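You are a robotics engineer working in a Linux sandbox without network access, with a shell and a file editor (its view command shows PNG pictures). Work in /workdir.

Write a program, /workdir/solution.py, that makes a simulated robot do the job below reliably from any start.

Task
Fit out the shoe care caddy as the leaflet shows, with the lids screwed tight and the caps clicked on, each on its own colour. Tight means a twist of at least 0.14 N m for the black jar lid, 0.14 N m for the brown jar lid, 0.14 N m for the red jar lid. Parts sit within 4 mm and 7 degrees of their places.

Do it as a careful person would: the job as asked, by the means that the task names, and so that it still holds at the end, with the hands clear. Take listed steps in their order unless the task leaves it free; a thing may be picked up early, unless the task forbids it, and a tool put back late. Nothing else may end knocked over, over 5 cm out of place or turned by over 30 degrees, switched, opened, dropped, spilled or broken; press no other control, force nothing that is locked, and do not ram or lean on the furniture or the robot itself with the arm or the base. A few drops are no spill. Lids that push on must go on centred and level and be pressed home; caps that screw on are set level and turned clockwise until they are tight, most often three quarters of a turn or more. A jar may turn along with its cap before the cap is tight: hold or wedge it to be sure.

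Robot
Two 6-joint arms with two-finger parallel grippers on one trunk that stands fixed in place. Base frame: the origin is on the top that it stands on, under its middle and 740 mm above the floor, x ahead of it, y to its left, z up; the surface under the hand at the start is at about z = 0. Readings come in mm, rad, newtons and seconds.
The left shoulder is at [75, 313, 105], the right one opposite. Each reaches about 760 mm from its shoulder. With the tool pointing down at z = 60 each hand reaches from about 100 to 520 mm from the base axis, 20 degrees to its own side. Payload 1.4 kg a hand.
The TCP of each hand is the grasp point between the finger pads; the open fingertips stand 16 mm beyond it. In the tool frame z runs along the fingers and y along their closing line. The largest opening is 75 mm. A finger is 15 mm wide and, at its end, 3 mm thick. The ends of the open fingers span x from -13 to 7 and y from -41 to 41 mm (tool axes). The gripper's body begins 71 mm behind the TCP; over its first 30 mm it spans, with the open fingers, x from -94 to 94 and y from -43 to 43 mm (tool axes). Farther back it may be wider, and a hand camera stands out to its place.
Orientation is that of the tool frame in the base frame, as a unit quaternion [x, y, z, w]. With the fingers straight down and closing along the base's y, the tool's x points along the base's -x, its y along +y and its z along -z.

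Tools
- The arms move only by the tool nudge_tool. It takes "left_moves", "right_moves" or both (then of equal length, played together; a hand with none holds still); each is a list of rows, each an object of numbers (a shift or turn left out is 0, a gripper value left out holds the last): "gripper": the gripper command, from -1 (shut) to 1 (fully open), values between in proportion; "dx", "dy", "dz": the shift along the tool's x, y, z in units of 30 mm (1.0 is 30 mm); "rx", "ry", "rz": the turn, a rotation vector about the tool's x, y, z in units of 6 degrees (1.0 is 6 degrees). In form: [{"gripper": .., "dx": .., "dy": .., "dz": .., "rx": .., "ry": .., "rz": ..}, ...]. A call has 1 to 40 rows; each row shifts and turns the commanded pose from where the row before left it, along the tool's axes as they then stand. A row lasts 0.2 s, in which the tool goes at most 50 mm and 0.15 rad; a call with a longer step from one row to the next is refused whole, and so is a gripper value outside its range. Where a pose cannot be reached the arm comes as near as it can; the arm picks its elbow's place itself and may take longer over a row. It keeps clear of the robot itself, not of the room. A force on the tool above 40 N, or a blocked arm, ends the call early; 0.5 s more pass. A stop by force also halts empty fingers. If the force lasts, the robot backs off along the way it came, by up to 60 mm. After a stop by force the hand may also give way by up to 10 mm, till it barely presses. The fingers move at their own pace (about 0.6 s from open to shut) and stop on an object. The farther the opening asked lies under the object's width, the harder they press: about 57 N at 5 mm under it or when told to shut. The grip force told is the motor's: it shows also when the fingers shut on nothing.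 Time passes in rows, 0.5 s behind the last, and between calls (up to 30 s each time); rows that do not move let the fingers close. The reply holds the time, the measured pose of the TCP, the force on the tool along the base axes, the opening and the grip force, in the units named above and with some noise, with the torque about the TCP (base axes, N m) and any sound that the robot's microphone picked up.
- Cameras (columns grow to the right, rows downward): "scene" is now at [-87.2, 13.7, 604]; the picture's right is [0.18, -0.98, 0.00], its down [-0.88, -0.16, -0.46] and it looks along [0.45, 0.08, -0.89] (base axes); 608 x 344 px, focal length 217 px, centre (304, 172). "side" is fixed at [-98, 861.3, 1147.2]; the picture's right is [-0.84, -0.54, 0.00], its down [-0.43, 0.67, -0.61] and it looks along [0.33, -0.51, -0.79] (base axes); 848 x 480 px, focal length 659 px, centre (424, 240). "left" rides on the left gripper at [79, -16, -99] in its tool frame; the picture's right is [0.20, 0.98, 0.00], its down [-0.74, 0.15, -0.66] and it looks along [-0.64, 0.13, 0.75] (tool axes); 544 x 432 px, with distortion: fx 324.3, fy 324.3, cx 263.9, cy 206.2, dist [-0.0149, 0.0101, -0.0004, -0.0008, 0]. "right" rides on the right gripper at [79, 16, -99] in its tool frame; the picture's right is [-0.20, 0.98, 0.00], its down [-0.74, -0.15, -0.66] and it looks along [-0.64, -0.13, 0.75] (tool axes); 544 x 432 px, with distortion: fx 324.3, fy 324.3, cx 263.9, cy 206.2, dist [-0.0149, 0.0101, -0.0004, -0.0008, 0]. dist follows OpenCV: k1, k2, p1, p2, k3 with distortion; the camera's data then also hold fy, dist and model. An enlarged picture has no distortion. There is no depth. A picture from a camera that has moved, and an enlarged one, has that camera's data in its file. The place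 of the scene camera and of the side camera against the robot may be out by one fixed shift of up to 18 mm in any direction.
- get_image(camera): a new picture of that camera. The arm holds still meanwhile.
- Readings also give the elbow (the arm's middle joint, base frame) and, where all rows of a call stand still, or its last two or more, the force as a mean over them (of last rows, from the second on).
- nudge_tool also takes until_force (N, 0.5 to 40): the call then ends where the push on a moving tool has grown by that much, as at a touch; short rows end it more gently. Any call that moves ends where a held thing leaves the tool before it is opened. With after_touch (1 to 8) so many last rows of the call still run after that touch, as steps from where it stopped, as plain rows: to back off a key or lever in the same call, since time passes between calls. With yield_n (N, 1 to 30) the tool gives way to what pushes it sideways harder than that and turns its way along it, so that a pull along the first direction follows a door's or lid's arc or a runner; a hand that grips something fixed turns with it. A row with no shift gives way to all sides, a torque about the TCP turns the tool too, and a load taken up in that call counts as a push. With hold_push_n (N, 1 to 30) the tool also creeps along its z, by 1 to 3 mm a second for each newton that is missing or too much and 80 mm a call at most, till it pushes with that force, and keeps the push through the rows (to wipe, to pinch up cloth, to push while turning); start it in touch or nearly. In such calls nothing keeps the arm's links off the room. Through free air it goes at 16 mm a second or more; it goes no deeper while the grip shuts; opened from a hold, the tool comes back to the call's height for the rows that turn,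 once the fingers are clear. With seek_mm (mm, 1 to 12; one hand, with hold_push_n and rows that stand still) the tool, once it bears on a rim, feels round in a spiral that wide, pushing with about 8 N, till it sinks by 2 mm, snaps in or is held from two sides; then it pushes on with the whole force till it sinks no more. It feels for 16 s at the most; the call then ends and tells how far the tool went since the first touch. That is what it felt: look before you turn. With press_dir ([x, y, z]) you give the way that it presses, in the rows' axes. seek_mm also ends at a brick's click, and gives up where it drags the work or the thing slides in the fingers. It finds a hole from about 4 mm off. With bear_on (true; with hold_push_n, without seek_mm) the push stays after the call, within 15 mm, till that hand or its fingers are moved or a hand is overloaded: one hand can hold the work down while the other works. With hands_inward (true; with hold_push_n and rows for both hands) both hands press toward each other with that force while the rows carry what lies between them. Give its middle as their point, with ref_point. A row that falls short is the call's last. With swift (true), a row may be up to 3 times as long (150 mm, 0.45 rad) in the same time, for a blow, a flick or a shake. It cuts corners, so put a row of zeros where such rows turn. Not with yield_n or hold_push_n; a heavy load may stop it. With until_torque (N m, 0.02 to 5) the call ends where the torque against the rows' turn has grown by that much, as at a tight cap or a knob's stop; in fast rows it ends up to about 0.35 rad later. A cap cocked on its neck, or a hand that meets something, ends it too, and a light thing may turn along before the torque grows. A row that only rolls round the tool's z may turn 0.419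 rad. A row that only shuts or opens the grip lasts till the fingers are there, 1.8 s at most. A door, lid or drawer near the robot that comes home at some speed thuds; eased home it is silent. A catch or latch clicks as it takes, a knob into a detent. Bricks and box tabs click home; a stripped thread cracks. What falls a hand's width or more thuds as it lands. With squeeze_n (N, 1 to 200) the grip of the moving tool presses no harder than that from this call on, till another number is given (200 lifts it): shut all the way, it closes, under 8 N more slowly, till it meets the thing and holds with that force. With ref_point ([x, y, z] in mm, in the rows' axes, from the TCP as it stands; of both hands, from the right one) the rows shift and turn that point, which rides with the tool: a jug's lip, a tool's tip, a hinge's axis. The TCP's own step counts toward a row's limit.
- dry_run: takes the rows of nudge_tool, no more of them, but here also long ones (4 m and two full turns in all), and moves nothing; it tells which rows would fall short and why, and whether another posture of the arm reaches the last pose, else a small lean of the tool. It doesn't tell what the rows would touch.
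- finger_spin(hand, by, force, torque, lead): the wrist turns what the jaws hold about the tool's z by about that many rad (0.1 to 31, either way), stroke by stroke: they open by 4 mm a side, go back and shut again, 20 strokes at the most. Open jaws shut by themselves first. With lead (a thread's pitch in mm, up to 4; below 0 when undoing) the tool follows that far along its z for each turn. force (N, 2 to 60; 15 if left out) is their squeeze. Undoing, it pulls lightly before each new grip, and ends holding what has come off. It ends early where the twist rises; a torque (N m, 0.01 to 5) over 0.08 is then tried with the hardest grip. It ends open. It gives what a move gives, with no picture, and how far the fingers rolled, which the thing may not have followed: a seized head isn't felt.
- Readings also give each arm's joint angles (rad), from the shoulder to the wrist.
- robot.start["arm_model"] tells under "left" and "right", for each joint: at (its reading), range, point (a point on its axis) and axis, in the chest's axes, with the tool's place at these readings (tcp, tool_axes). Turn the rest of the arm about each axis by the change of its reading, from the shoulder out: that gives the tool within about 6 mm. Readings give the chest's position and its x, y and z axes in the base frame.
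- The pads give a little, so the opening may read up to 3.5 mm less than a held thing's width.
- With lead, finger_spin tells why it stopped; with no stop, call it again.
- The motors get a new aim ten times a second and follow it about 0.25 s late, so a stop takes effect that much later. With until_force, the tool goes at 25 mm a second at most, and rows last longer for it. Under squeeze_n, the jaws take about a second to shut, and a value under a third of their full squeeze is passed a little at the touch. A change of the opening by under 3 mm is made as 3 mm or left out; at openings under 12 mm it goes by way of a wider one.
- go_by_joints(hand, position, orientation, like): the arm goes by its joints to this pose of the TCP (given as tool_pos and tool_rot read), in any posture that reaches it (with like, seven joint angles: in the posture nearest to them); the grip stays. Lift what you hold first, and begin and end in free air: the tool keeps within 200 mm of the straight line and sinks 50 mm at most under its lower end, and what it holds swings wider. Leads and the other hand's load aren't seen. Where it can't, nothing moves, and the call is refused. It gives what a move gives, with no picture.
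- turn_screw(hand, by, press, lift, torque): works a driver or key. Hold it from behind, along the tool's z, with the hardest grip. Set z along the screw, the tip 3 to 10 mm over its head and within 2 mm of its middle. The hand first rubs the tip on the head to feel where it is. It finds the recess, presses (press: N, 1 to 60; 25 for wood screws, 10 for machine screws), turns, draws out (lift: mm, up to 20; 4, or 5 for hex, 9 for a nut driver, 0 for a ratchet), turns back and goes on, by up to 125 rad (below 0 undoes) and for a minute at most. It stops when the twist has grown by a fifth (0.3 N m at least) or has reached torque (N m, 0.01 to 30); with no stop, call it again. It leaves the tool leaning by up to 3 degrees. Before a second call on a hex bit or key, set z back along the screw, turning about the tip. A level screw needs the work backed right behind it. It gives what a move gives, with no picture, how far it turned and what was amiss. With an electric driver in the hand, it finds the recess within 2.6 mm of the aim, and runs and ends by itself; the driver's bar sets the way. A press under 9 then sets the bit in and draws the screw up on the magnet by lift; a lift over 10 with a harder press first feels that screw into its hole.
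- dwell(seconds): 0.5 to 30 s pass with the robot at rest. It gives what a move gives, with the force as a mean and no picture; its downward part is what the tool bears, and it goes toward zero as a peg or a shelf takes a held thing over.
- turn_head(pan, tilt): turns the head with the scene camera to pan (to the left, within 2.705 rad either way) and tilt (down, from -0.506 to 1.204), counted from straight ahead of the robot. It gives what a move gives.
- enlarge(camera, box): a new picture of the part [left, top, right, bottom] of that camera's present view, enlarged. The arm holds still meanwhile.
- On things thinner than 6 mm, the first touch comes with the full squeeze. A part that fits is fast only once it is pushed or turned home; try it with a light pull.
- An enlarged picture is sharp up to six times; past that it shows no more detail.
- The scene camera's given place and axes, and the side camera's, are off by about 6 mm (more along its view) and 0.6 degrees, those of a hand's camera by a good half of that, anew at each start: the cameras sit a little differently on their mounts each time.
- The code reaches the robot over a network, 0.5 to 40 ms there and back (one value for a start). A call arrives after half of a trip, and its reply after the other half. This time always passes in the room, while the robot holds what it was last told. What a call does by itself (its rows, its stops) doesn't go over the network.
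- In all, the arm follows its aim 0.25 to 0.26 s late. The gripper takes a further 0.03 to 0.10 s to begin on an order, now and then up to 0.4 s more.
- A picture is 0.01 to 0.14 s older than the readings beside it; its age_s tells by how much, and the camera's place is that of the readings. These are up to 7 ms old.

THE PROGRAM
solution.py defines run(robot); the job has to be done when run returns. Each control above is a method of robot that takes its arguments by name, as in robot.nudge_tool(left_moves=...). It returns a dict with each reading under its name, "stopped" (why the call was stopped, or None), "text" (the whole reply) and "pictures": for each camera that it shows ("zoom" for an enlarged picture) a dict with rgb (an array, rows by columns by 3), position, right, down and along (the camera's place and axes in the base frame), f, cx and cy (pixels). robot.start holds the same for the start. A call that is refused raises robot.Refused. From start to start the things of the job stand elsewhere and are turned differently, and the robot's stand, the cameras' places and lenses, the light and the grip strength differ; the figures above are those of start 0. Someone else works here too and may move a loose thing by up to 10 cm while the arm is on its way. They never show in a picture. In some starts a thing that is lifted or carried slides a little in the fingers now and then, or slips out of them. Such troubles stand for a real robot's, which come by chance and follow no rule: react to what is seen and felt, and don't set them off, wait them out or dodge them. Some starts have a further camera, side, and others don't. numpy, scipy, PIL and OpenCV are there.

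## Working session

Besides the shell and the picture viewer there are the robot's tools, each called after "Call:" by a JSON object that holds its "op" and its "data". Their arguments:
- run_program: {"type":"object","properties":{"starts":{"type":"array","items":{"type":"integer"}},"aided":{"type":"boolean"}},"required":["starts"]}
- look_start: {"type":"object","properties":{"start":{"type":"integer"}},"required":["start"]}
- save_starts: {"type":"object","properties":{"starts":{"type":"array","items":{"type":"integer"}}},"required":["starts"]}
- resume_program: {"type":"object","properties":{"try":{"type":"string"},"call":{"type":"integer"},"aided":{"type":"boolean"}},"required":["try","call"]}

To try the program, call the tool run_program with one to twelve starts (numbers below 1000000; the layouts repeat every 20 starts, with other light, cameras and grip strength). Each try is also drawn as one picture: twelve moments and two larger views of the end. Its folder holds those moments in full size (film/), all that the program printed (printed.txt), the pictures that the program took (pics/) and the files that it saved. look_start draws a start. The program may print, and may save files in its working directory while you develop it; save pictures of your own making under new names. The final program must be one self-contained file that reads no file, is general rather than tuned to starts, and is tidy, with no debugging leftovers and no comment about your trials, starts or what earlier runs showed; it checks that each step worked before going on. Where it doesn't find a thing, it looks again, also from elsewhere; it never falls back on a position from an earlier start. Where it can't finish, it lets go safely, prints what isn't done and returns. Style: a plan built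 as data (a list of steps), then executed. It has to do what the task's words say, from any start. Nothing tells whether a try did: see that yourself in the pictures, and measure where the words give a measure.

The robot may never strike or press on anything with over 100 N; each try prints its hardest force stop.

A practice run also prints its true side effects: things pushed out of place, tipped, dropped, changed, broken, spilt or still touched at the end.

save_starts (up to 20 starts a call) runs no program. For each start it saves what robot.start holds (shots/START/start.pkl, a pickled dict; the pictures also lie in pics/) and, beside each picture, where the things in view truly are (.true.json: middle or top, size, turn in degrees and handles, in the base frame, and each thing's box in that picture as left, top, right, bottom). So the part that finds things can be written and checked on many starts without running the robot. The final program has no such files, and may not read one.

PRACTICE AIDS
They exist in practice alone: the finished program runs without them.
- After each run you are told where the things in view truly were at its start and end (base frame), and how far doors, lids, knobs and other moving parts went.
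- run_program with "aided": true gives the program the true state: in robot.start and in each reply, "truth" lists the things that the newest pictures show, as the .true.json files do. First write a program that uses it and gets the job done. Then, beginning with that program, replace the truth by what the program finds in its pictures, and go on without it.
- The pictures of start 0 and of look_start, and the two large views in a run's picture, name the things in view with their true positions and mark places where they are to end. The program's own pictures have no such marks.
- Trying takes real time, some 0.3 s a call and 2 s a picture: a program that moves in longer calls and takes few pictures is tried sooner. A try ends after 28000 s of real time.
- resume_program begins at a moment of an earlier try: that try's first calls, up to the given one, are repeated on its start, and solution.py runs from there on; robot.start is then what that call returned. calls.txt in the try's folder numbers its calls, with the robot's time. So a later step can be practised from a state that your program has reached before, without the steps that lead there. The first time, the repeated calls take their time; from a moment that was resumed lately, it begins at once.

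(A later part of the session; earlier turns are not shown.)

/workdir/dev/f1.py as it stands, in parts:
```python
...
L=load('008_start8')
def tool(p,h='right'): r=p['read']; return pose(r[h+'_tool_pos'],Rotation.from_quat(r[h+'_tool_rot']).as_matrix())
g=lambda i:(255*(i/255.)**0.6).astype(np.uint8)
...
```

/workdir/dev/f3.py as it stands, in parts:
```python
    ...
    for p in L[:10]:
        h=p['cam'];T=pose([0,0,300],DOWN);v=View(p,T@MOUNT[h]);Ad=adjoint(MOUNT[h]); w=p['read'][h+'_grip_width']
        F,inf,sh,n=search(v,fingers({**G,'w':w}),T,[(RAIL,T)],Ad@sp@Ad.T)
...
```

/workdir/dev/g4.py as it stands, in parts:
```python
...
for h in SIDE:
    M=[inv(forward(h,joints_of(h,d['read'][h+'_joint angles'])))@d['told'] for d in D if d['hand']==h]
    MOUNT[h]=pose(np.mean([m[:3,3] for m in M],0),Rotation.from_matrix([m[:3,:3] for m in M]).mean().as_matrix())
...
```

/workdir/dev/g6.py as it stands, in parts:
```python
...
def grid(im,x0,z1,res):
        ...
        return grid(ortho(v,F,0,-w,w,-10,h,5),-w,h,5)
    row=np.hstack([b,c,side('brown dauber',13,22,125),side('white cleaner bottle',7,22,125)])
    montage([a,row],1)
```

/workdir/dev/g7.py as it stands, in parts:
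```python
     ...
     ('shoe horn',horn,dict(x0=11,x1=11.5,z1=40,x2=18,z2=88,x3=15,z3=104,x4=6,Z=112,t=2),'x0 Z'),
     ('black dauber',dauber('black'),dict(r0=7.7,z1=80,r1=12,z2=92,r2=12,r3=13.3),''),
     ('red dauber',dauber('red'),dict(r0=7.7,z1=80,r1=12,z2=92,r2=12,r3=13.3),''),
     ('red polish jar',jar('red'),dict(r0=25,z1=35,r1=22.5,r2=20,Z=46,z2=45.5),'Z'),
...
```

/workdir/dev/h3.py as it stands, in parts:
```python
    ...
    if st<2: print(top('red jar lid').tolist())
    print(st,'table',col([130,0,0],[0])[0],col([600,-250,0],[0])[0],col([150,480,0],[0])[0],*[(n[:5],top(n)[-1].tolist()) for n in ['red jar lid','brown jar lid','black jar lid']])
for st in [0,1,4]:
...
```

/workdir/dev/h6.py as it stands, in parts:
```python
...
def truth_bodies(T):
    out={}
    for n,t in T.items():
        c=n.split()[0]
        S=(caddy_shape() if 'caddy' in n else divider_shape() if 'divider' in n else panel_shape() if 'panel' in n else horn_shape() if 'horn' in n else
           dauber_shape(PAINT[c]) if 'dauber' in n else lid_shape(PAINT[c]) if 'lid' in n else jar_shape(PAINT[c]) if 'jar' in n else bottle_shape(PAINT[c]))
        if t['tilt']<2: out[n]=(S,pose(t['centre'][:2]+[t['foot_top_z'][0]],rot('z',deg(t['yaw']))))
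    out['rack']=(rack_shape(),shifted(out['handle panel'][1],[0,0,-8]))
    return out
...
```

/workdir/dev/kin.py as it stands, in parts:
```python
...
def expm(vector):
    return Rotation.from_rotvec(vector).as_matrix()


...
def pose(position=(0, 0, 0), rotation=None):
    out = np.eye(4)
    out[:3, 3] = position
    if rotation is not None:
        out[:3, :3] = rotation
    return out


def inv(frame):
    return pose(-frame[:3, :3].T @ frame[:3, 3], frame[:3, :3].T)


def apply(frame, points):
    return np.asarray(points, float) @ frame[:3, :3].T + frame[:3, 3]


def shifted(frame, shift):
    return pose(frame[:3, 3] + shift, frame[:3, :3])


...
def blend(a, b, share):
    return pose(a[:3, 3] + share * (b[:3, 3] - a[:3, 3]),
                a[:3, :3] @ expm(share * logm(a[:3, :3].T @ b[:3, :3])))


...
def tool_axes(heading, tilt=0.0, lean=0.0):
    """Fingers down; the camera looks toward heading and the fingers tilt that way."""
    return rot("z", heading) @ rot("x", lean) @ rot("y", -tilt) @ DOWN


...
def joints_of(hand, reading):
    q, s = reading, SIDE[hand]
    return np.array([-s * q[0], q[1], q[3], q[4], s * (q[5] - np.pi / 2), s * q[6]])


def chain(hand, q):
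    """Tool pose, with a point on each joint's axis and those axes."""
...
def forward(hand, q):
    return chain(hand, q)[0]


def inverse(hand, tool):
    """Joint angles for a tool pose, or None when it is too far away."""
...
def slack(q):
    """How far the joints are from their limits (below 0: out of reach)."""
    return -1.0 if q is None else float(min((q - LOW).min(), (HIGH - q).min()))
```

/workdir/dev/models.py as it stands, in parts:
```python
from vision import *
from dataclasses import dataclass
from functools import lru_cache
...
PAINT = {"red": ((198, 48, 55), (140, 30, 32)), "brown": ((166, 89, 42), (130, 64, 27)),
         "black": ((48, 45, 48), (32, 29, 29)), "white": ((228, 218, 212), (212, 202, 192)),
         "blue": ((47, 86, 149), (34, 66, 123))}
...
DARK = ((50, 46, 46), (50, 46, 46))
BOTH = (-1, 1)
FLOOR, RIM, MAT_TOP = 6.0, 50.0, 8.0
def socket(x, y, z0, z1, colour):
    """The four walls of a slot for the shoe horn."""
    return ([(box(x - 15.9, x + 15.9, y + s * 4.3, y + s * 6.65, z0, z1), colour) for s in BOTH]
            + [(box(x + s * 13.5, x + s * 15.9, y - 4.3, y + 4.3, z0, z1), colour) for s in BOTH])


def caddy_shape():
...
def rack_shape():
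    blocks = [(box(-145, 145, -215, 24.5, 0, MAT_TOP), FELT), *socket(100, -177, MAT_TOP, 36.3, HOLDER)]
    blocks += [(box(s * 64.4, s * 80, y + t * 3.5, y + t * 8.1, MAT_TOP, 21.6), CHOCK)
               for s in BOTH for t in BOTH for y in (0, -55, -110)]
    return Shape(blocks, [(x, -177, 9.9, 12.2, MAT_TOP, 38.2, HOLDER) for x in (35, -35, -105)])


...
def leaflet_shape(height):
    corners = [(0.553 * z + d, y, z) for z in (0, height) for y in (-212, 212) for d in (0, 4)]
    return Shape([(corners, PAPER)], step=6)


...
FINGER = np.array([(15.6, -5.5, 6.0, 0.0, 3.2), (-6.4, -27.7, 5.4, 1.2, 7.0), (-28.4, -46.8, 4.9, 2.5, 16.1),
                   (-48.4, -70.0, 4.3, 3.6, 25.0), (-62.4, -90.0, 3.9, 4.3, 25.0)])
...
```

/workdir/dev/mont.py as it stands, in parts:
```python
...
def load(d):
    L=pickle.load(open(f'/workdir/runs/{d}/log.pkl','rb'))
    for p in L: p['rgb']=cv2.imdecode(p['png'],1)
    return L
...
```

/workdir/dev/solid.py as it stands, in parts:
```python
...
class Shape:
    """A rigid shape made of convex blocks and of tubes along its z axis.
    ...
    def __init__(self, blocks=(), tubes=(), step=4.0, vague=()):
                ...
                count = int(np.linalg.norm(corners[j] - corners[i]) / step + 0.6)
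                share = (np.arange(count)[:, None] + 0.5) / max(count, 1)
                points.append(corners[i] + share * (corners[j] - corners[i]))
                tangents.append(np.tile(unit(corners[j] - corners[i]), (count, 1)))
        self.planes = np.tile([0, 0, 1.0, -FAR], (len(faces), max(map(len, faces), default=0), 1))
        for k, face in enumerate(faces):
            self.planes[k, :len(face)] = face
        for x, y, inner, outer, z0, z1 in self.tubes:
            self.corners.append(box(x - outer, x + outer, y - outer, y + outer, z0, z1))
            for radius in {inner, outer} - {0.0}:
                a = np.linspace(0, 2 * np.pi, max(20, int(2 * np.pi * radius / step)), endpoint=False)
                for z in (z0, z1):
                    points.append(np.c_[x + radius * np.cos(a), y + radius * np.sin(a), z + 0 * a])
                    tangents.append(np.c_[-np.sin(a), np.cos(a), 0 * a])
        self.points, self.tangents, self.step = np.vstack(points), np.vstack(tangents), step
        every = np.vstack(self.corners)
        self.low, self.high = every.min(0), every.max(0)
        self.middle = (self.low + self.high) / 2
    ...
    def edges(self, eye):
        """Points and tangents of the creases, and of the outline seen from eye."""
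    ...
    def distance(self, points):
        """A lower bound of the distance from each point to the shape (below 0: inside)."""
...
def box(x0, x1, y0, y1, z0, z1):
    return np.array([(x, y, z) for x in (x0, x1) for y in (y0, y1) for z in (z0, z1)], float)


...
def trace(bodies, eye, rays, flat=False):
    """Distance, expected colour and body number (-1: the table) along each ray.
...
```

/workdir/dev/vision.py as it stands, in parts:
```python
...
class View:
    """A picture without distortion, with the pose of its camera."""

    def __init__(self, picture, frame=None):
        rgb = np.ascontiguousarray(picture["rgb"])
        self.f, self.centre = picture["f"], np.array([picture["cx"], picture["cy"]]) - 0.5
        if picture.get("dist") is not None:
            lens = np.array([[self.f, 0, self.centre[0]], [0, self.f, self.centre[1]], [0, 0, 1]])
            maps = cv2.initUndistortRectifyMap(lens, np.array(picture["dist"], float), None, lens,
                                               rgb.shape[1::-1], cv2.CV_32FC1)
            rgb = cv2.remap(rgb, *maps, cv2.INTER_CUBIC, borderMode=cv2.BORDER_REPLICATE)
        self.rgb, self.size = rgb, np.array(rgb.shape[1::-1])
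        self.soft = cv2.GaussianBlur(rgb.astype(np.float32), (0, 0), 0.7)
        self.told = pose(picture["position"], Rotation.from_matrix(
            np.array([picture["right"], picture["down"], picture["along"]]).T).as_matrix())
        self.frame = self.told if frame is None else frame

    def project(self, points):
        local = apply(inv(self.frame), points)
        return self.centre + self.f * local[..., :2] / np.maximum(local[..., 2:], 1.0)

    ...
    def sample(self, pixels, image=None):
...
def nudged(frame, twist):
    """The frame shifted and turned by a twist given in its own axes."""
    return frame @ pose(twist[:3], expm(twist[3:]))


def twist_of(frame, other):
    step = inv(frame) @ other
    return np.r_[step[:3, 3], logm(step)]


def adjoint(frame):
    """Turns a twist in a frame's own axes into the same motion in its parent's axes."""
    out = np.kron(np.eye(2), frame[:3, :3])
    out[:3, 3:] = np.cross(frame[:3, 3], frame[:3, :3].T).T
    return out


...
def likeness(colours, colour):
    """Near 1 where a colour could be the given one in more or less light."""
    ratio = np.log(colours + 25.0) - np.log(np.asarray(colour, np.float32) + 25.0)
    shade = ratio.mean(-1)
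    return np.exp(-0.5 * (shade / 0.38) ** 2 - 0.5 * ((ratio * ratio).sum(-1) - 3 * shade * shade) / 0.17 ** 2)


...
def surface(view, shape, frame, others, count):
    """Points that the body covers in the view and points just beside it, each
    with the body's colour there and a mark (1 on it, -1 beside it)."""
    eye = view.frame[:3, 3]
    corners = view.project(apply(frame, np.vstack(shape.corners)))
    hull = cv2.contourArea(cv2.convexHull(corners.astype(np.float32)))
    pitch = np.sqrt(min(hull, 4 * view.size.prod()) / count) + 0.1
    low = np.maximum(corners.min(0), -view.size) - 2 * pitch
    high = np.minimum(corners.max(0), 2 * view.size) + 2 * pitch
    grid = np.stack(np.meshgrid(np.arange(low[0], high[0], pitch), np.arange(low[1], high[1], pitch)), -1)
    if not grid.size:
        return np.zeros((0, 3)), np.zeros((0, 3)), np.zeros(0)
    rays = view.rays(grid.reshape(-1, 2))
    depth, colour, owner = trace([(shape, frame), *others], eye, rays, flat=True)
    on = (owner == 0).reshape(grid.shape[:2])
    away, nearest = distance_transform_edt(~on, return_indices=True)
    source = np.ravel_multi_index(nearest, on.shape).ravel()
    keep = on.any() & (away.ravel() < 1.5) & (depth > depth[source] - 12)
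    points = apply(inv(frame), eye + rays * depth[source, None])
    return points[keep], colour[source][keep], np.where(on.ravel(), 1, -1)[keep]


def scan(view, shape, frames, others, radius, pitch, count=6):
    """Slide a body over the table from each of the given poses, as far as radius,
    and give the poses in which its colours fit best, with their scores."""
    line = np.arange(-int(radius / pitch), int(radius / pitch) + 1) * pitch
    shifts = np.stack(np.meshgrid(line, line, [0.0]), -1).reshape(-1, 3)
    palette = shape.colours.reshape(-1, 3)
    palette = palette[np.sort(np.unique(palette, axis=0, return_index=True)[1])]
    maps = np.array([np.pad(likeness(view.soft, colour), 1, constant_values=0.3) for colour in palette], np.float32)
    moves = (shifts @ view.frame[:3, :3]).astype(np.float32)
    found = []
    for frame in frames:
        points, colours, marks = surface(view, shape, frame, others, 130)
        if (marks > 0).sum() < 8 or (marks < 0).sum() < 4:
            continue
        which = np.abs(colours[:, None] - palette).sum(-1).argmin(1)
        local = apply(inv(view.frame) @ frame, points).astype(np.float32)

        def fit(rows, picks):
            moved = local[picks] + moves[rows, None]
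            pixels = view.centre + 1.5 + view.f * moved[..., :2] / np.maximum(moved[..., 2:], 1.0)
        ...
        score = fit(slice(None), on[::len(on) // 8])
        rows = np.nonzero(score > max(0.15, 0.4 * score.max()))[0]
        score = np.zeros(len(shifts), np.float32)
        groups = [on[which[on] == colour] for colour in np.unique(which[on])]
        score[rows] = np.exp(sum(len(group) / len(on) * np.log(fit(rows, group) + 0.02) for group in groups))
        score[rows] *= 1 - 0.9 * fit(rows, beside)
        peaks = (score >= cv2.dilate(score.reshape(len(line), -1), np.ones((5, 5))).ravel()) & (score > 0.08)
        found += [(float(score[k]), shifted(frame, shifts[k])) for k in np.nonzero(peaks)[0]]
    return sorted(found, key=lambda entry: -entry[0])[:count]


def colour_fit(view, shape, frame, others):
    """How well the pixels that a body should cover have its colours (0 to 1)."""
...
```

```bash
cd /workdir/dev; python - <<'E'
s=open('vision.py').read()
s=s.replace("""    if not grid.size:
        return np.zeros((0, 3)), np.zeros((0, 3)), np.zeros(0)
    rays = view.rays(grid.reshape(-1, 2))
    depth, colour, owner = trace([(shape, frame), *others], eye, rays, flat=True)
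    on = (owner == 0).reshape(grid.shape[:2])
""","""    rays = view.rays(grid.reshape(-1, 2))
    depth, colour, owner = trace([(shape, frame), *others], eye, rays, flat=True)
    on = (owner == 0).reshape(grid.shape[:2])
    if not on.any():
        return np.zeros((0, 3)), np.zeros((0, 3)), np.zeros(0)
""").replace("keep = on.any() & (away.ravel() < 1.5)","keep = (away.ravel() < 1.5)")
s=s.replace('''def scan(view, shape, frames, others, radius, pitch, count=6):
    """Slide a body over the table from each of the given poses, as far as radius,
    and give the poses in which its colours fit best, with their scores."""
''','''def silhouette(view, shape, frame):
    mask = np.zeros(view.size[::-1], np.uint8)
    for corners in shape.corners:
        if apply(inv(view.frame) @ frame, corners)[:, 2].min() > 5:
            cv2.fillConvexPoly(mask, cv2.convexHull(np.rint(view.project(apply(frame, corners))).astype(np.int32)), 1)
    return mask > 0


def scan(view, shape, frames, rivals, radius, pitch, count=6):
    """Slide a body over the table from each of the given poses, as far as radius, and
    give the poses in which its colours fit best.  Rivals are bodies already known."""
''')
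s=s.replace('''    maps = np.array([np.pad(likeness(view.soft, colour), 1, constant_values=0.3) for colour in palette], np.float32)
''','''    maps = np.array([likeness(view.soft, colour) for colour in palette], np.float32)
    for rival, frame in rivals:
        alike = likeness(rival.colours.reshape(-1, 1, 3), palette).max(0) > 0.4
        if alike.any():
            maps[alike] *= np.where(silhouette(view, rival, frame), 0.3, 1).astype(np.float32)
    maps = np.pad(maps, ((0, 0), (1, 1), (1, 1)), constant_values=0.25)
''').replace("surface(view, shape, frame, others, 130)","surface(view, shape, frame, [], 130)")
s=s.replace("    return sorted(found, key=lambda entry: -entry[0])[:count]\n\n\ndef colour_fit","    return [frame for _, frame in sorted(found, key=lambda entry: -entry[0])[:count]]\n\n\ndef colour_fit")
s=s.replace('''    def __init__(self, picture, frame=None):''','''    def __init__(self, picture, frame):''')
s=s.replace('''        self.told = pose(picture["position"], Rotation.from_matrix(
            np.array([picture["right"], picture["down"], picture["along"]]).T).as_matrix())
        self.frame = self.told if frame is None else frame
''','''        self.told = pose(picture["position"], Rotation.from_matrix(
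            np.array([picture["right"], picture["down"], picture["along"]]).T).as_matrix())
        self.frame = self.told if frame is None else frame
''').replace("def __init__(self, picture, frame):","def __init__(self, picture, frame=None):")
open('vision.py','w').write(s)
s=open('solid.py').read()
s=s.replace('''            self.corners.append(box(x - outer, x + outer, y - outer, y + outer, z0, z1))
''','''            self.corners.append(np.array([(x + outer * np.cos(a), y + outer * np.sin(a), z)
                                          for a in np.arange(12) * np.pi / 6 for z in (z0, z1)]))
''')
open('solid.py','w').write(s)
E
python h6.py | grep hand
python - <<'E'
from dbg import *
L=load('006_start8'); a=View(L[10]);b=View(L[11])
u,v=np.meshgrid(np.arange(20,b.size[0]-20),np.arange(20,b.size[1]-20)); px=np.stack([u,v],-1)
A=a.sample(a.project(a.frame[:3,3]+100*b.rays(px))).mean(-1);B=cv2.GaussianBlur(b.sample(px).mean(-1),(0,0),1.2)
w=cv2.findTransformECC(A,B,np.eye(2,3,dtype=np.float32),cv2.MOTION_TRANSLATION)[1]; print(w,a.f,b.f,a.centre,b.centre,b.size)
L=load('005_start8'); a=View(L[0]);b=View(L[15])
u,v=np.meshgrid(np.arange(20,b.size[0]-20),np.arange(20,b.size[1]-20)); px=np.stack([u,v],-1)
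A=a.sample(a.project(a.frame[:3,3]+100*b.rays(px))).mean(-1);B=cv2.GaussianBlur(b.sample(px).mean(-1),(0,0),3)
w=cv2.findTransformECC(A,B,np.eye(2,3,dtype=np.float32),cv2.MOTION_TRANSLATION)[1]; print(w,a.f,b.f,a.centre,b.centre,b.size)
E
```

```text
((32, 29, 29), 'hand') 17 [36. 29. 28.] [0.36 0.37 0.37] 0.63
((34, 66, 123), 'hand') 1 [85. 75. 73.] [0. 0. 0.] 0.0
((48, 45, 48), 'hand') 13 [53. 47. 47.] [0.24 0.23 0.23] 0.81
((78, 42, 26), 'hand') 32 [53. 27. 14.] [0.14 0.13 0.1 ] 0.75
((80, 48, 34), 'hand') 32 [68. 41. 29.] [0.1  0.09 0.08] 0.92
((80, 73, 68), 'hand') 2 [95. 88. 84.] [0.13 0.13 0.11] 0.88
((90, 50, 12), 'hand') 10 [38. 14.  1.] [0.16 0.12 0.03] 0.2
((90, 85, 87), 'hand') 5 [94. 72. 57.] [0.12 0.09 0.09] 0.37
((122, 115, 117), 'hand') 18 [118. 110. 104.] [0.08 0.09 0.11] 0.92
((130, 64, 27), 'hand') 15 [108.  52.  19.] [0.22 0.23 0.36] 0.5
((130, 82, 58), 'hand') 30 [113.  72.  52.] [0.08 0.09 0.09] 0.93
((140, 30, 32), 'hand') 15 [108.  25.  22.] [0.17 0.43 0.41] 0.47
((145, 98, 55), 'hand') 9 [125.  86.  51.] [0.07 0.08 0.09] 0.89
((166, 89, 42), 'hand') 6 [159.  91.  60.] [0.03 0.08 0.15] 0.43
((168, 134, 94), 'hand') 12 [130.  97.  63.] [0.2 0.2 0.2] 0.64
((182, 141, 88), 'hand') 46 [156. 120.  79.] [0.16 0.18 0.16] 0.84
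((198, 48, 55), 'hand') 12 [182.  63.  66.] [0.2  0.13 0.12] 0.55
((212, 202, 192), 'hand') 23 [180. 171. 157.] [0.25 0.26 0.25] 0.75
((218, 150, 30), 'hand') 14 [196. 129.  30.] [0.07 0.11 0.38] 0.5
((225, 182, 85), 'hand') 8 [204. 154.  62.] [0.29 0.29 0.36] 0.4
((228, 218, 212), 'hand') 9 [195. 184. 172.] [0.04 0.09 0.09] 0.81
((231, 211, 159), 'hand') 5 [220. 212. 179.] [0.05 0.08 0.1 ] 0.84
((232, 210, 158), 'hand') 34 [200. 175. 128.] [0.19 0.19 0.17] 0.8
[[ 1.    0.    0.01]
 [ 0.    1.   -0.36]] 324.3 645.8 [263.4 205.7] [254.8 197.2] [544 435]
[[1.   0.   0.33]
 [0.   1.   0.37]] 217.3 1200.1 [303.5 171.5] [539.6  73.5] [608 344]
```

```bash
cd /workdir/dev; cat > belief.py <<'E'
from models import *
from scipy.linalg import block_diag

# ------------------------------------------------------------------ belief
# The arms' readings, the cameras' places and the things' poses are all a little
# wrong.  One extended Kalman filter corrects them together from the pictures.


def spread_of(shift, turn):
    """Covariance of a twist from its standard deviations in mm and degrees."""
    return np.diag(np.square(np.r_[np.broadcast_to(shift, 3), deg(np.broadcast_to(turn, 3))]))


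class Belief:
    def __init__(self):
        self.cover, self.members = np.zeros((0, 0)), []

    def enrol(self, member, cover):
        member.slot = slice(len(self.cover), len(self.cover) + len(cover))
        self.cover = block_diag(self.cover, cover)
        self.members.append(member)

    def redefine(self, slot, jacobian, noise):
        """The error in slot becomes a linear function of all errors, plus noise."""
        rows = jacobian @ self.cover
        self.cover[slot, :], self.cover[:, slot] = rows, rows.T
        self.cover[slot, slot] = rows @ jacobian.T + noise

    def relative(self, viewer, thing):
        """The thing's pose seen from the viewer, with the Jacobian and covariance of its twist."""
        (eye, eye_jacobian), (frame, jacobian) = viewer.where(), thing.where()
        jacobian = jacobian - adjoint(inv(frame) @ eye) @ eye_jacobian
        return inv(eye) @ frame, jacobian, jacobian @ self.cover @ jacobian.T + spread_of(0.02, 0.005)

    def absorb(self, camera, thing, fitted, information, floor):
        """Take in a pose fitted in a picture; floor is the error that no picture gets rid of."""
        expected, _, spread = self.relative(camera, thing)
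        pull = np.linalg.solve(spread, twist_of(expected, fitted))
        damping = np.linalg.inv(np.eye(6) + information @ floor)
        weight, total = damping @ information, np.zeros(len(self.cover))
        for _ in range(3):
            expected, jacobian, spread = self.relative(camera, thing)
            gain = self.cover @ jacobian.T @ np.linalg.inv(np.eye(6) + weight @ spread)
            step = gain @ (weight @ (twist_of(expected, fitted) + jacobian @ total) + damping @ pull) - total
            for member in self.members:
                member.correct(step[member.slot])
            total += step
        self.cover -= gain @ weight @ jacobian @ self.cover
        self.cover = (self.cover + self.cover.T) / 2


class Node:
    """An uncertain pose, in the room or riding on a parent."""

    def __init__(self, belief, local, spread, parent=None):
        self.belief, self.local, self.parent = belief, local, parent
        belief.enrol(self, spread)

    @property
    def frame(self):
        return self.local if self.parent is None else self.parent.frame @ self.local

    def where(self):
        """The pose in the room, and how its twist depends on all errors."""
        jacobian = np.zeros((6, len(self.belief.cover)))
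        jacobian[:, self.slot] = np.eye(6)
        if self.parent is None:
            return self.local, jacobian
        base, base_jacobian = self.parent.where()
        return base @ self.local, jacobian + adjoint(inv(self.local)) @ base_jacobian

    def correct(self, step):
        self.local = nudged(self.local, step)

    def loosen(self, spread):
        self.belief.cover[self.slot, self.slot] += spread

    def put(self, local, spread, parent=None):
        """Forget the pose and begin anew."""
        self.local, self.parent = local, parent
        self.belief.redefine(self.slot, np.zeros((6, len(self.belief.cover))), spread)

    def let_go(self, spread):
        """Stay in the room at the present pose."""
        frame, jacobian = self.where()
        self.belief.redefine(self.slot, jacobian, spread)
        self.local, self.parent = frame, None


class Thing(Node):
    def __init__(self, belief, name, shape):
        super().__init__(belief, np.eye(4), np.zeros((6, 6)))
        self.name, self.shape, self.known = name, shape, False


class Arm:
    """An arm's readings, and a model of how far they are from the truth: an offset
    of each joint, the sag of three joints, and a rest that changes as it moves."""

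    REST = spread_of(0.7, 0.15)
    MOUNT = {"left": (-0.59897, -0.48817, 1.30398), "right": (-0.51452, -0.63244, 1.6899)}

    def __init__(self, belief, hand):
        self.belief, self.hand = belief, hand
        self.errors, self.q, self.reading, self.opening, self.load = np.zeros(15), None, None, 75.0, None
        belief.enrol(self, block_diag(np.diag(deg([3, 3, 3, 3, 3, 4.5, 0.5, 0.5, 0.5]) ** 2), self.REST))
        mount = pose([79.1, -16.4 * SIDE[hand], -98.9], expm(self.MOUNT[hand]))
        self.camera = Node(belief, mount, spread_of([2.5, 2.5, 4.5], 0.3), self)

    def read(self, reply):
        hand, before = self.hand, self.q
        self.reading = pose(reply[hand + "_tool_pos"], Rotation.from_quat(reply[hand + "_tool_rot"]).as_matrix())
        self.opening, self.force = reply[hand + "_grip_width"], np.array(reply[hand + "_force"])
        self.moment = np.array(reply[hand + "_moment"])
        self.q = inverse(hand, self.reading)
        if self.q is None:
            self.q = joints_of(hand, reply[hand + "_joint angles"])
        moved = 0.0 if before is None else np.linalg.norm(self.q - before)
        if moved > 0.003:
            keep, rest = 0.985 * np.exp(-moved / 1.2), slice(self.slot.start + 9, self.slot.stop)
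            jacobian = keep * np.eye(len(self.belief.cover))[rest]
            self.belief.redefine(rest, jacobian, (1 - keep ** 2) * self.REST)
            self.errors[9:] *= keep

    def bends(self, q):
        """How the true joint angles depend on the offsets and sags."""
        upper, fore, hand = np.sin(q[1]), np.sin(q[1] + q[2] - FORE_BEND), np.sin(q[1] + q[2] + q[3])
        levers = [upper + 0.7 * fore + 0.2 * hand, fore + 0.3 * hand, hand]
        return np.c_[np.eye(6), np.eye(6)[:, 1:4] * levers]

    def actual(self, q):
        return q + self.bends(q) @ self.errors[:9]

    def tool_at(self, q):
        return nudged(forward(self.hand, self.actual(q)), self.errors[9:])

    def joints_for(self, tool):
        """The readings at which the tool truly has this pose, or None."""
        actual = inverse(self.hand, nudged(tool, -self.errors[9:]))
        if actual is None:
            return None
        return actual - self.bends(actual - self.errors[:6]) @ self.errors[:9]

    @property
    def frame(self):
        return self.tool_at(self.q)

    def where(self):
        frame = self.frame
        _, points, spins = chain(self.hand, self.actual(self.q))
        by_joint = np.vstack([(np.cross(spins, frame[:3, 3] - points) @ frame[:3, :3]).T, (spins @ frame[:3, :3]).T])
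        jacobian = np.zeros((6, len(self.belief.cover)))
        jacobian[:, self.slot] = np.c_[by_joint @ self.bends(self.q), np.eye(6)]
        return frame, jacobian

    def correct(self, step):
        self.errors += step
E
cat > parts.py <<'E'
from belief import *

# ------------------------------------------------------------------- parts

PAD = np.array([-2.0, 0.0, 8.0])  # the middle of the finger pads, in the tool's frame


@dataclass(frozen=True)
class Kind:
    build: object  # makes the shape
    width: float  # between the fingers
    spots: tuple  # (x, z) where the pads may take it, the best first
    depth: float  # how far it goes into or onto its seat
    squeeze: float = 200.0
    round: bool = True


DIVIDER = Kind(divider_shape, 6.0, ((15, 29), (-15, 29), (45, 29), (-45, 29)), 44.0, round=False)
PANEL = Kind(panel_shape, 6.0, ((0, 104), (62, 84), (-62, 84), (85, 58), (-85, 58)), 44.0, round=False)
HORN = Kind(horn_shape, 4.0, ((0, 90),), 30.3, round=False)
JAR = Kind(jar_shape, 50.0, ((0, 27),), 11.6)
LID = Kind(lid_shape, 52.4, ((0, 10.5), (0, 12.5)), 11.0)
BOTTLE = Kind(bottle_shape, 30.0, ((0, 60), (0, 45)), 19.6)
CAP = Kind(cap_shape, 29.8, ((0, 14), (0, 17)), 19.0)
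DAUBER = Kind(dauber_shape, 25.0, ((0, 96),), 31.6)


@dataclass(frozen=True)
class Step:
    """One line of the leaflet: a part, what it goes on, and where on that."""
    name: str
    kind: Kind
    colour: str
    base: str
    seat: tuple  # x, y, z and turn (degrees) in the base's frame
    action: str = "insert"
    racked: tuple = None  # x and y of its holder on the rack


PLAN = [
    Step("first divider", DIVIDER, None, "caddy", (-47.5, 0, FLOOR, 90), racked=(0, -55)),
    Step("second divider", DIVIDER, None, "caddy", (47.5, 0, FLOOR, 90), racked=(0, -110)),
    Step("handle panel", PANEL, None, "caddy", (0, 0, FLOOR, 0), racked=(0, 0)),
    Step("black jar", JAR, "black", "caddy", (-95, -45, FLOOR, 0)),
    Step("brown jar", JAR, "brown", "caddy", (0, -45, FLOOR, 0)),
    Step("red jar", JAR, "red", "caddy", (95, -45, FLOOR, 0)),
    Step("black lid", LID, "black", "black jar", (0, 0, 35, 0), "screw"),
    Step("brown lid", LID, "brown", "brown jar", (0, 0, 35, 0), "screw"),
    Step("red lid", LID, "red", "red jar", (0, 0, 35, 0), "screw"),
    Step("white bottle", BOTTLE, "white", "caddy", (-76, 49, FLOOR, 0)),
    Step("blue bottle", BOTTLE, "blue", "caddy", (114, 49, FLOOR, 0)),
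    Step("white cap", CAP, "white", "white bottle", (0, 0, 74, 0), "click"),
    Step("blue cap", CAP, "blue", "blue bottle", (0, 0, 74, 0), "click"),
    Step("black dauber", DAUBER, "black", "caddy", (-117, 49, FLOOR, 0), racked=(-35, -177)),
    Step("brown dauber", DAUBER, "brown", "caddy", (-22, 49, FLOOR, 0), racked=(35, -177)),
    Step("red dauber", DAUBER, "red", "caddy", (73, 49, FLOOR, 0), racked=(-105, -177)),
    Step("shoe horn", HORN, None, "caddy", (20, 49, FLOOR, 0), racked=(100, -177)),
]


class Part(Thing):
    def __init__(self, belief, step):
        kind = step.kind
        super().__init__(belief, step.name, kind.build(PAINT[step.colour]) if step.colour else kind.build())
        self.step, self.kind, self.done = step, kind, False
        self.seat = pose(step.seat[:3], rot("z", deg(step.seat[3])))
        sides = np.vstack([self.shape.edges(np.array(eye))[0] for eye in ((FAR, 0, 0), (0, FAR, 0))])
        self.skin = sides[np.unique((sides // 7).astype(int), axis=0, return_index=True)[1]]

    def spread(self, shift, turn):
        """As spread_of; a round part's turn about its own axis is of no interest."""
        return spread_of(shift, np.broadcast_to(turn, 3) * [1, 1, 0.01 if self.kind.round else 1])

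    def resting(self, xy, axes, level):
        """The pose with these axes whose middle is over xy and that touches the level."""
        lowest = (np.vstack(self.shape.corners) @ axes[2]).min()
        return pose([*(xy - (axes @ self.shape.middle)[:2]), level - lowest], axes)

    def attitudes(self):
        """The ways it can stand or lie on a flat top, the likeliest first."""
        turns = [rot("z", a) for a in np.arange(0, 2 * np.pi, deg(15))]
        lying = [turn @ rot("x", np.pi / 2) for turn in turns]
        if not self.kind.round:
            return [turns[:12], lying]
        return [[np.eye(3)], lying, [rot("x", np.pi)]]
E
```

```text
(no output)
```

```bash
cd /workdir/dev; cat > planning.py <<'E'
from parts import *

# ---------------------------------------------------------------- planning

ROOM = 2.0  # the least clearance at a grasp
LEEWAY = 16.0  # the least clearance on the way
STAND = Shape(tubes=[(0, 0, 0, 55, 0, 70, DARK), (-20, 0, 0, 45, 70, 300, DARK), (-60, 0, 0, 60, 300, 600, DARK)],
              vague=[(box(15, 105, s * 195, s * 405, 0, 10), DARK) for s in BOTH], step=FAR)


@lru_cache(maxsize=None)
def gripper_skin(opening):
    """Points on the fingers and balls that fill the gripper: x, y, z and radius."""
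    balls = [(x, y, -83, 12) for x in (-82, -63, -44, -25, -6) for y in (-33, -11, 11, 33)]
    balls += [(-44, 0, z, 36) for z in (-118, -150)] + [(x, 0, -110, 14) for x in (5, 30, 55)] + [(79, 0, -104, 30)]
    for z in np.linspace(FINGER[0, 0], FINGER[-1, 0], 14):
        x0, x1, inner, outer = (np.interp(-z, -FINGER[:, 0], column) for column in FINGER.T[1:])
        for s in BOTH:
            balls += [(x, s * (opening / 2 + outer), z, 0) for x in np.linspace(x0, x1, int((x1 - x0) / 9) + 2)]
            balls += [(x, s * (opening / 2 + inner), z, 0) for x in (x0, x1)]
    return np.array(balls, float)


def arm_skin(arm, q, opening, load=None):
    """The balls that fill the arm at these readings; load is a part and its pose in the hand."""
    tool, points, spins = chain(arm.hand, arm.actual(q))
    hand = gripper_skin(round(opening))
    elbow, knuckle, wrist = points[2:5]
    balls = [np.c_[apply(tool, hand[:, :3]), hand[:, 3]],
             np.c_[[wrist, wrist + 55 * spins[4], knuckle, 0.7 * knuckle + 0.3 * elbow], [42, 38, 50, 42]]]
    if load:
        balls.append(np.c_[apply(tool @ load[1], load[0].skin), np.zeros(len(load[0].skin))])
    return np.vstack(balls)


def clearances(balls, bodies):
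    """The gap between the balls and the table, and each body that is near them."""
    gaps = [(balls[:, 2] - balls[:, 3]).min()]
    for shape, frame in bodies:
        local = (balls[:, :3] - frame[:3, 3]) @ frame[:3, :3]
        near = np.maximum(shape.low - local, local - shape.high).max(1) < balls[:, 3] + 25
        if near.any():
            gaps.append((shape.distance(local[near]) - balls[near, 3]).min())
    return np.array(gaps)


def awkwardness(q):
    """A cost for joint angles; infinite when they are out of reach."""
    if slack(q) < 0.03:
        return np.inf
    return 2 * np.exp(-slack(q) / 0.08) + 4 * np.exp(-(q[2] - LOW[2]) / 0.25) + 0.4 * q[4] ** 2 + 0.1 * q[5] ** 2


@dataclass
class Stance:
    """Where the tool is as it takes or sets down a part, and the ways there."""
    rest: np.ndarray  # the part's pose
    tool: np.ndarray
    back: np.ndarray  # the open hand, drawn back
    lifted: np.ndarray  # the hand with the part lifted clear
    cost: float
    sweep: float = 0.0  # how far the hand can turn a lid from here


@dataclass
class Leg:
    """One carry of a part, from a stance to a stance."""
    arm: Arm
    hold: np.ndarray  # the part's pose in the hand
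    source: Stance
    target: Stance
    cost: float


def holds(part, lying):
    """The poses that a part may have in the hand, with their costs, the best first."""
    tilts = range(-20, 51, 10) if not lying else [*range(-80, -20, 10), *range(-20, 181, 10), *range(-170, -89, 10)]
    found = [(0.4 * rank + min(((tilt - 15) / 35) ** 2, 1.5),
              inv(pose([x, 0, z], tool_axes(heading, deg(tilt))) @ pose(-PAD)))
             for rank, (x, z) in enumerate(part.kind.spots) for tilt in tilts
             for heading in ((0,) if part.kind.round or x >= 0 else ())]
    if not part.kind.round:
        found += [(0.4 * rank + min(((tilt - 15) / 35) ** 2, 1.5),
                   inv(pose([x, 0, z], tool_axes(0, deg(tilt))) @ pose(-PAD)))
                  for rank, (x, z) in enumerate(part.kind.spots) for tilt in tilts if x < 0]
    return sorted(found, key=lambda entry: entry[0])


def twins(part, rest):
    """The poses in which a part looks the same and can be taken with a level grip."""
    if not part.kind.round:
        return [rest, rest @ pose(rotation=rot("z", np.pi))]
    if abs(rest[2, 2]) > 0.7:
        level, turns = -np.arctan2(rest[1, 0], rest[0, 0]) * np.sign(rest[2, 2]), np.arange(36) * 10
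    else:
        level, turns = np.arctan2(rest[2, 1], rest[2, 0]), (0, 180, 12, -12, 168, 192)
    return [rest @ pose(rotation=rot("z", level + deg(turn))) for turn in turns]


def stand_off(part, hold):
    """How far the hand draws back for its fingertips to clear the part."""
    points = apply(hold, part.skin)
    return float(np.clip(32 - points[np.abs(points[:, 0]) < 30, 2].min(), 40, 75))


class Planner:
    """Finds grasps and ways for one part among the bodies around it."""

    def __init__(self, part, bodies):
        self.part, self.bodies = part, [*bodies, (STAND, np.eye(4))]
        self.memory = {}

    def crowding(self, arm, tool, opening, extra=()):
        """A cost for how near the hand comes to other things; infinite when it touches."""
        gaps = clearances(arm_skin(arm, arm.joints_for(tool), opening), [*self.bodies, *extra])
        return np.inf if gaps.min() < ROOM else float(np.sum(4 * np.exp(-gaps / 4)))

    def options(self, arm, hold, rest, rise):
        """The stances for each twin of the pose, with only the cost of their joint angles."""
        back = pose([0, 0, -stand_off(self.part, hold)])
        for twin in twins(self.part, rest):
            tool = twin @ inv(hold)
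            stance = Stance(twin, tool, tool @ back, shifted(tool, rise * UP), np.inf)
            if tool[2, 2] < 0.35:
                stance.cost = awkwardness(arm.joints_for(tool))
            if stance.cost < np.inf:
                stance.cost = max(stance.cost, *(awkwardness(arm.joints_for(t)) for t in (stance.back, stance.lifted)))
            yield stance

    def stance(self, arm, hold, rest, rise, margin, near=None):
        """The best stance at a pose of the part, or None; margin is the fingers' gap
        to the part when open, and near is a pose of the tool to keep close to."""
        options = [s for s in self.options(arm, hold, rest, rise) if s.cost < np.inf]
        for stance in options:
            stance.cost += 0 if near is None else 3 * gap(stance.tool, near)[1]
        best, opening = None, self.part.kind.width + 2 * margin
        for stance in sorted(options, key=lambda s: s.cost):
            if best and stance.cost >= best.cost:
                break
            stance.cost += self.crowding(arm, stance.tool, opening, [(self.part.shape, stance.rest)])
            if stance.cost < (best.cost if best else np.inf):
                ways = (blend(stance.tool, stance.back, 0.4), stance.back, blend(stance.tool, stance.lifted, 0.5),
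                        stance.lifted)
                stance.cost += max(self.crowding(arm, tool, opening) for tool in ways)
            if stance.cost < (best.cost if best else np.inf):
                best = stance
        return best

    def turning_stance(self, arm, hold, rest, rise, margin):
        """The stance from which the hand can turn a lid farthest clockwise, or None."""
        options, opening = list(self.options(arm, hold, rest, rise)), self.part.kind.width + 2 * margin
        for stance in options:
            if stance.cost < np.inf:
                stance.cost += self.crowding(arm, stance.tool, opening)
        best, best_cost = None, np.inf
        for first, stance in enumerate(options):
            for count in range(3, 10):
                costs = [options[first - k].cost for k in range(count + 1)]
                cost = 0.5 * (max(costs) + np.mean(costs)) + 14 / count
                if cost < best_cost and self.crowding(arm, stance.back, opening) < np.inf:
                    best, best_cost = replace(stance, cost=cost, sweep=deg(10 * count)), cost
        return best

    def leg(self, arms, start, goal, lying=False, bound=np.inf):
        """The best carry between two sites, or None.  A site gives the stance for an arm and a hold."""
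        best = None
        for arm in arms:
            for number, (cost, hold) in enumerate(holds(self.part, lying)):
                stances = []
                for site in (goal, start):
                    if cost < bound:
                        key = (site, arm.hand, lying, number)
                        if key not in self.memory:
                            self.memory[key] = site(arm, hold)
                        stances.append(self.memory[key])
                        cost += stances[-1].cost if stances[-1] else np.inf
                if cost < bound and self.way(arm, arm.joints_for(stances[1].lifted), arm.joints_for(stances[0].lifted),
                                             self.part.kind.width, (self.part, hold)):
                    best, bound = Leg(arm, hold, stances[1], stances[0], cost), cost
        return best

    def ladder(self, arm, q, opening, load):
        """Joint angles that climb from q, tipping the hand outward only as far as it has to."""
        def room(joints):
            return clearances(arm_skin(arm, joints, opening, load), self.bodies).min()

        rungs, rooms = [q], [room(q)]
        for _ in range(16):
            tool = arm.tool_at(rungs[-1])
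            pivot = apply(tool, load[1][:3, 3] if load else [0, 0, 16])
            swing, options = rot("z", rungs[-1][0]), []
            for tip, inward in ((0, 0), (4, 0), (0, 8), (8, 0), (4, 8), (12, 0), (8, 12), (0, -8), (8, -8)):
                turn = expm(-deg(tip) * swing[:, 1])
                joints = arm.joints_for(pose(pivot + 14 * UP - inward * swing[:, 0] + turn @ (tool[:3, 3] - pivot),
                                             turn @ tool[:3, :3]))
                if slack(joints) >= min(0.05, slack(rungs[-1])) and joints[2] > min(0.6, rungs[-1][2] - 0.01):
                    options.append((room(joints), joints))
                    if options[-1][0] >= min(rooms[-1] - 0.5, LEEWAY):
                        break
            best = max(options, key=lambda entry: entry[0], default=(-np.inf, None))
            if best[0] < min(rooms[-1] - 0.5, 4.0):
                break
            rooms.append(best[0])
            rungs.append(best[1])
        return rungs, rooms

    def free(self, arm, a, b, opening, load, leeway):
        count = int(np.abs((b - a) * [500, 500, 400, 280, 220, 160]).max() / 18) + 2
        order = np.argsort(np.arange(1, count) * 0.618 % 1)
        return all(clearances(arm_skin(arm, a + (b - a) * (k + 1) / count, opening, load), self.bodies).min() >= leeway
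                   for k in order)

    def way(self, arm, start, goal, opening, load=None):
        """Joint angles to pass from start to goal, or None."""
        (up, up_rooms), (down, down_rooms) = (self.ladder(arm, q, opening, load) for q in (start, goal))
        pairs = [(i, j) for i in range(len(up)) for j in range(len(down)) if min(up_rooms[i], down_rooms[j]) >= LEEWAY]
        pairs.sort(key=lambda pair: sum(pair) + 0.5 * max(pair))
        for i, j in pairs[:40:2] + pairs[40::6] + pairs[-1:]:
            if self.free(arm, up[i], down[j], opening, load, LEEWAY):
                return up[:i + 1] + down[j::-1]
        for i, j in pairs[-1:]:
            high = np.array([(up[i][0] + down[j][0]) / 2, 0.0, 1.3, 0.9, 0.0, (up[i][5] + down[j][5]) / 2])
            if all(self.free(arm, q, high, opening, load, LEEWAY) for q in (up[i], down[j])):
                return up[:i + 1] + [high] + down[j::-1]
        return None
E
python - <<'E'
s=open('/workdir/dev/planning.py').read()
a=s.index("    tilts = range(-20");b=s.index("    return sorted(found")
s=s[:a]+'''    tilts = range(-170, 181, 10) if lying else range(-20, 51, 10)
    found = [(0.3 * rank + min(((tilt - 15) / 35) ** 2, 1.5), inv(pose([x, 0, z], tool_axes(0, deg(tilt))) @ pose(-PAD)))
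             for rank, (x, z) in enumerate(part.kind.spots) for tilt in tilts]
'''+s[b:]
open('/workdir/dev/planning.py','w').write(s)
s=open('/workdir/dev/models.py').read()
s=s.replace("from dataclasses import dataclass","from dataclasses import dataclass, replace")
open('/workdir/dev/models.py','w').write(s)
E
cat > p1.py <<'E'
import sys,json,time,pickle
from planning import *
np.set_printoptions(precision=2,suppress=True,linewidth=170)
LEAF={0:(529,115),1:(525,20),2:(523,60),3:(520,110),4:(514,130),5:(476,110),7:(525,30),8:(522,112),9:(529,125),10:(470,110)}
def scene(st):
    t=json.load(open(f'/workdir/shots/{st}/pics/000_scene.true.json'))['things']
    T={}
    for x in t: T[x['name']+('2' if x['name'] in T else '')]=x
    fr=lambda n:pose(T[n]['centre'][:2]+[T[n]['foot_top_z'][0]],rot('z',deg(T[n]['yaw'])))
    bel=Belief(); arms={h:Arm(bel,h) for h in SIDE}
    th={}
    for n,S,F in [('caddy',caddy_shape(),fr('shoe care caddy')),('rack',rack_shape(),shifted(fr('handle panel'),[0,0,-8]))]:
        th[n]=Thing(bel,n,S); th[n].local=F
    far=max(apply(th['caddy'].local,box(-150,150,-95,95,0,0))[:,0].max()+20,T['handle panel']['centre'][0]+80)
    th['leaf']=Thing(bel,'leaf',leaflet_shape(266)); th['leaf'].local=pose([*LEAF.get(st,(far,T['handle panel']['centre'][1]-320)),0])
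    for s in PLAN:
        p=th[s.name]=Part(bel,s)
        if s.racked: p.local=th['rack'].local@pose([*s.racked,8])
        else:
            k=[n for n in T if n.startswith(s.colour) and n.endswith(s.name.split()[1])]
            p.local=pose(fr(k[0])[:3,3].round()*[1,1,0]+[0,0,8]) if k else pose([T['black polish jar']['centre'][0]+130,T['black polish jar']['centre'][1]-(0 if s.colour=='white' else 50),0])
    return arms,th
if __name__=='__main__':
  for st in eval(sys.argv[1]):
    arms,th=scene(st); out=[];t0=time.time()
    for s in PLAN:
        p=th[s.name]; seat=th[s.base].frame@p.seat
        P=Planner(p,[(t.shape,t.frame) for t in th.values() if t is not p])
        start=lambda arm,hold:P.stance(arm,hold,p.frame,(38 if s.kind in(DAUBER,HORN) else 22) if s.racked else 15,6)
        goal=lambda arm,hold:(P.turning_stance if s.action=='screw' else P.stance)(arm,hold,seat,s.kind.depth+10,3.5)
        leg=P.leg(arms.values(),start,goal); tag=''
        if leg is None:
            tag='*'
            for xy in [(200,-60),(330,-80),(170,-130)]:
                spot=lambda arm,hold,xy=xy:P.stance(arm,hold,pose([*xy,0]),15,6)
                leg=P.leg(arms.values(),spot,goal)
                if leg: break
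        if leg:
            h=inv(leg.hold); tilt=np.degrees(np.arctan2(h[0,2],-h[2,2]))
            out.append(f"{tag}{leg.arm.hand[0]}{tilt:.0f}/{leg.target.cost:.0f}"+(f"s{np.degrees(leg.target.sweep):.0f}" if s.action=='screw' else ''))
        else: out.append('NONE')
        p.local=seat
    print(st,' '.join(f'{o:9s}' for o in out),round(time.time()-t0),flush=True)
E
export OMP_NUM_THREADS=1; (python p1.py "[0,1,2,3,4,5,7,8,9]" > /tmp/a.txt 2>&1 &) ; timeout 550 python p1.py "range(10,20)"; cat /tmp/a.txt
```

```text
10 l10/2     l10/2     l20/2     r30/5     r30/8     r30/6     r30/4s60  r40/5s60  l0/4s90   r20/2     l40/2     r30/3     r40/3     l20/2     l20/1     l20/1     *l20/2    24
11 l10/2     l10/2     l20/2     l30/5     r10/7     r10/5     r20/5s50  r10/8s40  r20/6s40  r20/2     r20/2     r20/2     r20/2     l20/2     l20/1     l20/2     *l20/2    24
12 l20/2     l20/2     l20/2     l30/5     r10/7     r30/5     l40/5s50  r40/6s60  r30/4s60  r20/3     r20/2     r30/3     r10/2     l20/2     l20/2     l30/3     l20/3     25
13 l10/2     l20/2     *l20/2    r30/5     r30/7     r30/5     r30/4s70  r40/5s50  r30/5s50  r20/2     r30/2     r20/3     r30/3     l20/1     l20/1     l20/2     l20/2     24
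14 l10/2     l10/2     l-10/3    r30/5     r30/7     r30/5     r30/4s60  r40/5s70  r30/5s50  r20/2     r30/2     r20/3     r30/3     l20/2     l20/1     l20/1     l10/2     15
15 l10/2     l10/2     l-10/3    l30/5     r10/6     r10/4     r20/6s40  r10/7s40  l30/4s60  r20/2     r20/2     r20/3     r10/2     l20/2     l20/1     l20/2     l20/2     27
16 l20/2     l10/2     l30/2     l30/5     r30/8     r10/5     l30/4s70  l40/5s70  r30/4s70  r40/3     r20/2     l40/3     r20/2     l20/2     l20/1     l20/2     l10/2     33
17 l20/2     l10/2     l30/2     l30/6     l30/8     r10/7     l40/7s40  l40/6s50  l30/5s70  r20/2     r20/2     r20/3     r20/2     l20/2     l20/1     l20/1     l20/2     29
18 l20/2     l20/2     l20/2     l20/5     l30/7     r10/5     l40/4s70  l40/5s70  r30/4s70  l40/3     r20/2     l20/2     r20/2     l20/2     l20/1     l20/2     l10/2     28
19 l20/2     l10/2     l30/2     l30/5     *l-10/10  r10/5     l30/6s50  *l-10/6s40 l30/4s60  r30/2     r20/2     r20/3     r20/2     l20/1     l20/1     l20/2     l20/2     28
0 l20/2     l10/2     l20/2     l20/7     *l10/6    *l10/4    l20/5s50  *l10/6s40 l0/4s80   r20/2     r40/2     r20/3     r40/4     l20/2     l20/1     l20/2     l20/2     24
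1 l10/2     l10/2     *l20/2    r10/6     r10/6     r10/4     r20/6s50  r10/6s40  l30/4s70  r20/2     r20/2     r20/2     r10/2     l20/2     l20/1     l20/2     l20/2     26
2 l10/2     l10/2     l-10/3    r0/4      r10/6     r0/5      r30/4s70  r0/6s40   r40/7s40  r20/2     r30/2     r20/3     r30/3     l20/2     l20/1     l20/2     l10/3     21
3 l10/2     l10/2     l30/2     l30/5     l40/9     r20/7     l40/6s40  *l0/7s40  l30/4s60  r20/3     r20/2     r20/3     r20/2     l20/1     l20/1     l20/2     l20/2     22
4 l10/2     l10/2     l20/2     l30/5     l30/9     r20/7     l30/6s40  *l0/6s40  l30/5s60  r30/2     r20/2     r30/3     r20/2     l20/1     l20/1     l20/2     l20/2     24
5 l10/2     l10/2     l20/2     l20/5     r10/7     r30/5     l30/4s60  r0/7s40   r30/4s70  r30/4     r20/2     l30/3     r20/2     l20/2     l20/1     l20/2     *r30/2    18
7 l20/2     l20/2     l-10/3    r10/6     r10/6     r10/4     r20/6s40  r0/5s60   r0/3s80   r30/3     r20/2     r20/3     r10/2     l20/2     l20/1     l20/2     r40/4     20
8 l10/2     l10/2     l20/2     r30/5     r30/7     r30/5     r30/4s70  r40/5s60  l0/4s90   r20/3     r40/4     r30/3     l40/3     l20/2     l20/1     l20/1     l10/2     16
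9 l20/2     l20/2     l20/2     l30/5     r10/8     r10/4     l40/5s60  l40/5s50  l30/4s70  r30/3     r20/2     r20/3     r10/2     l30/2     l20/2     l20/2     l20/2     17
```

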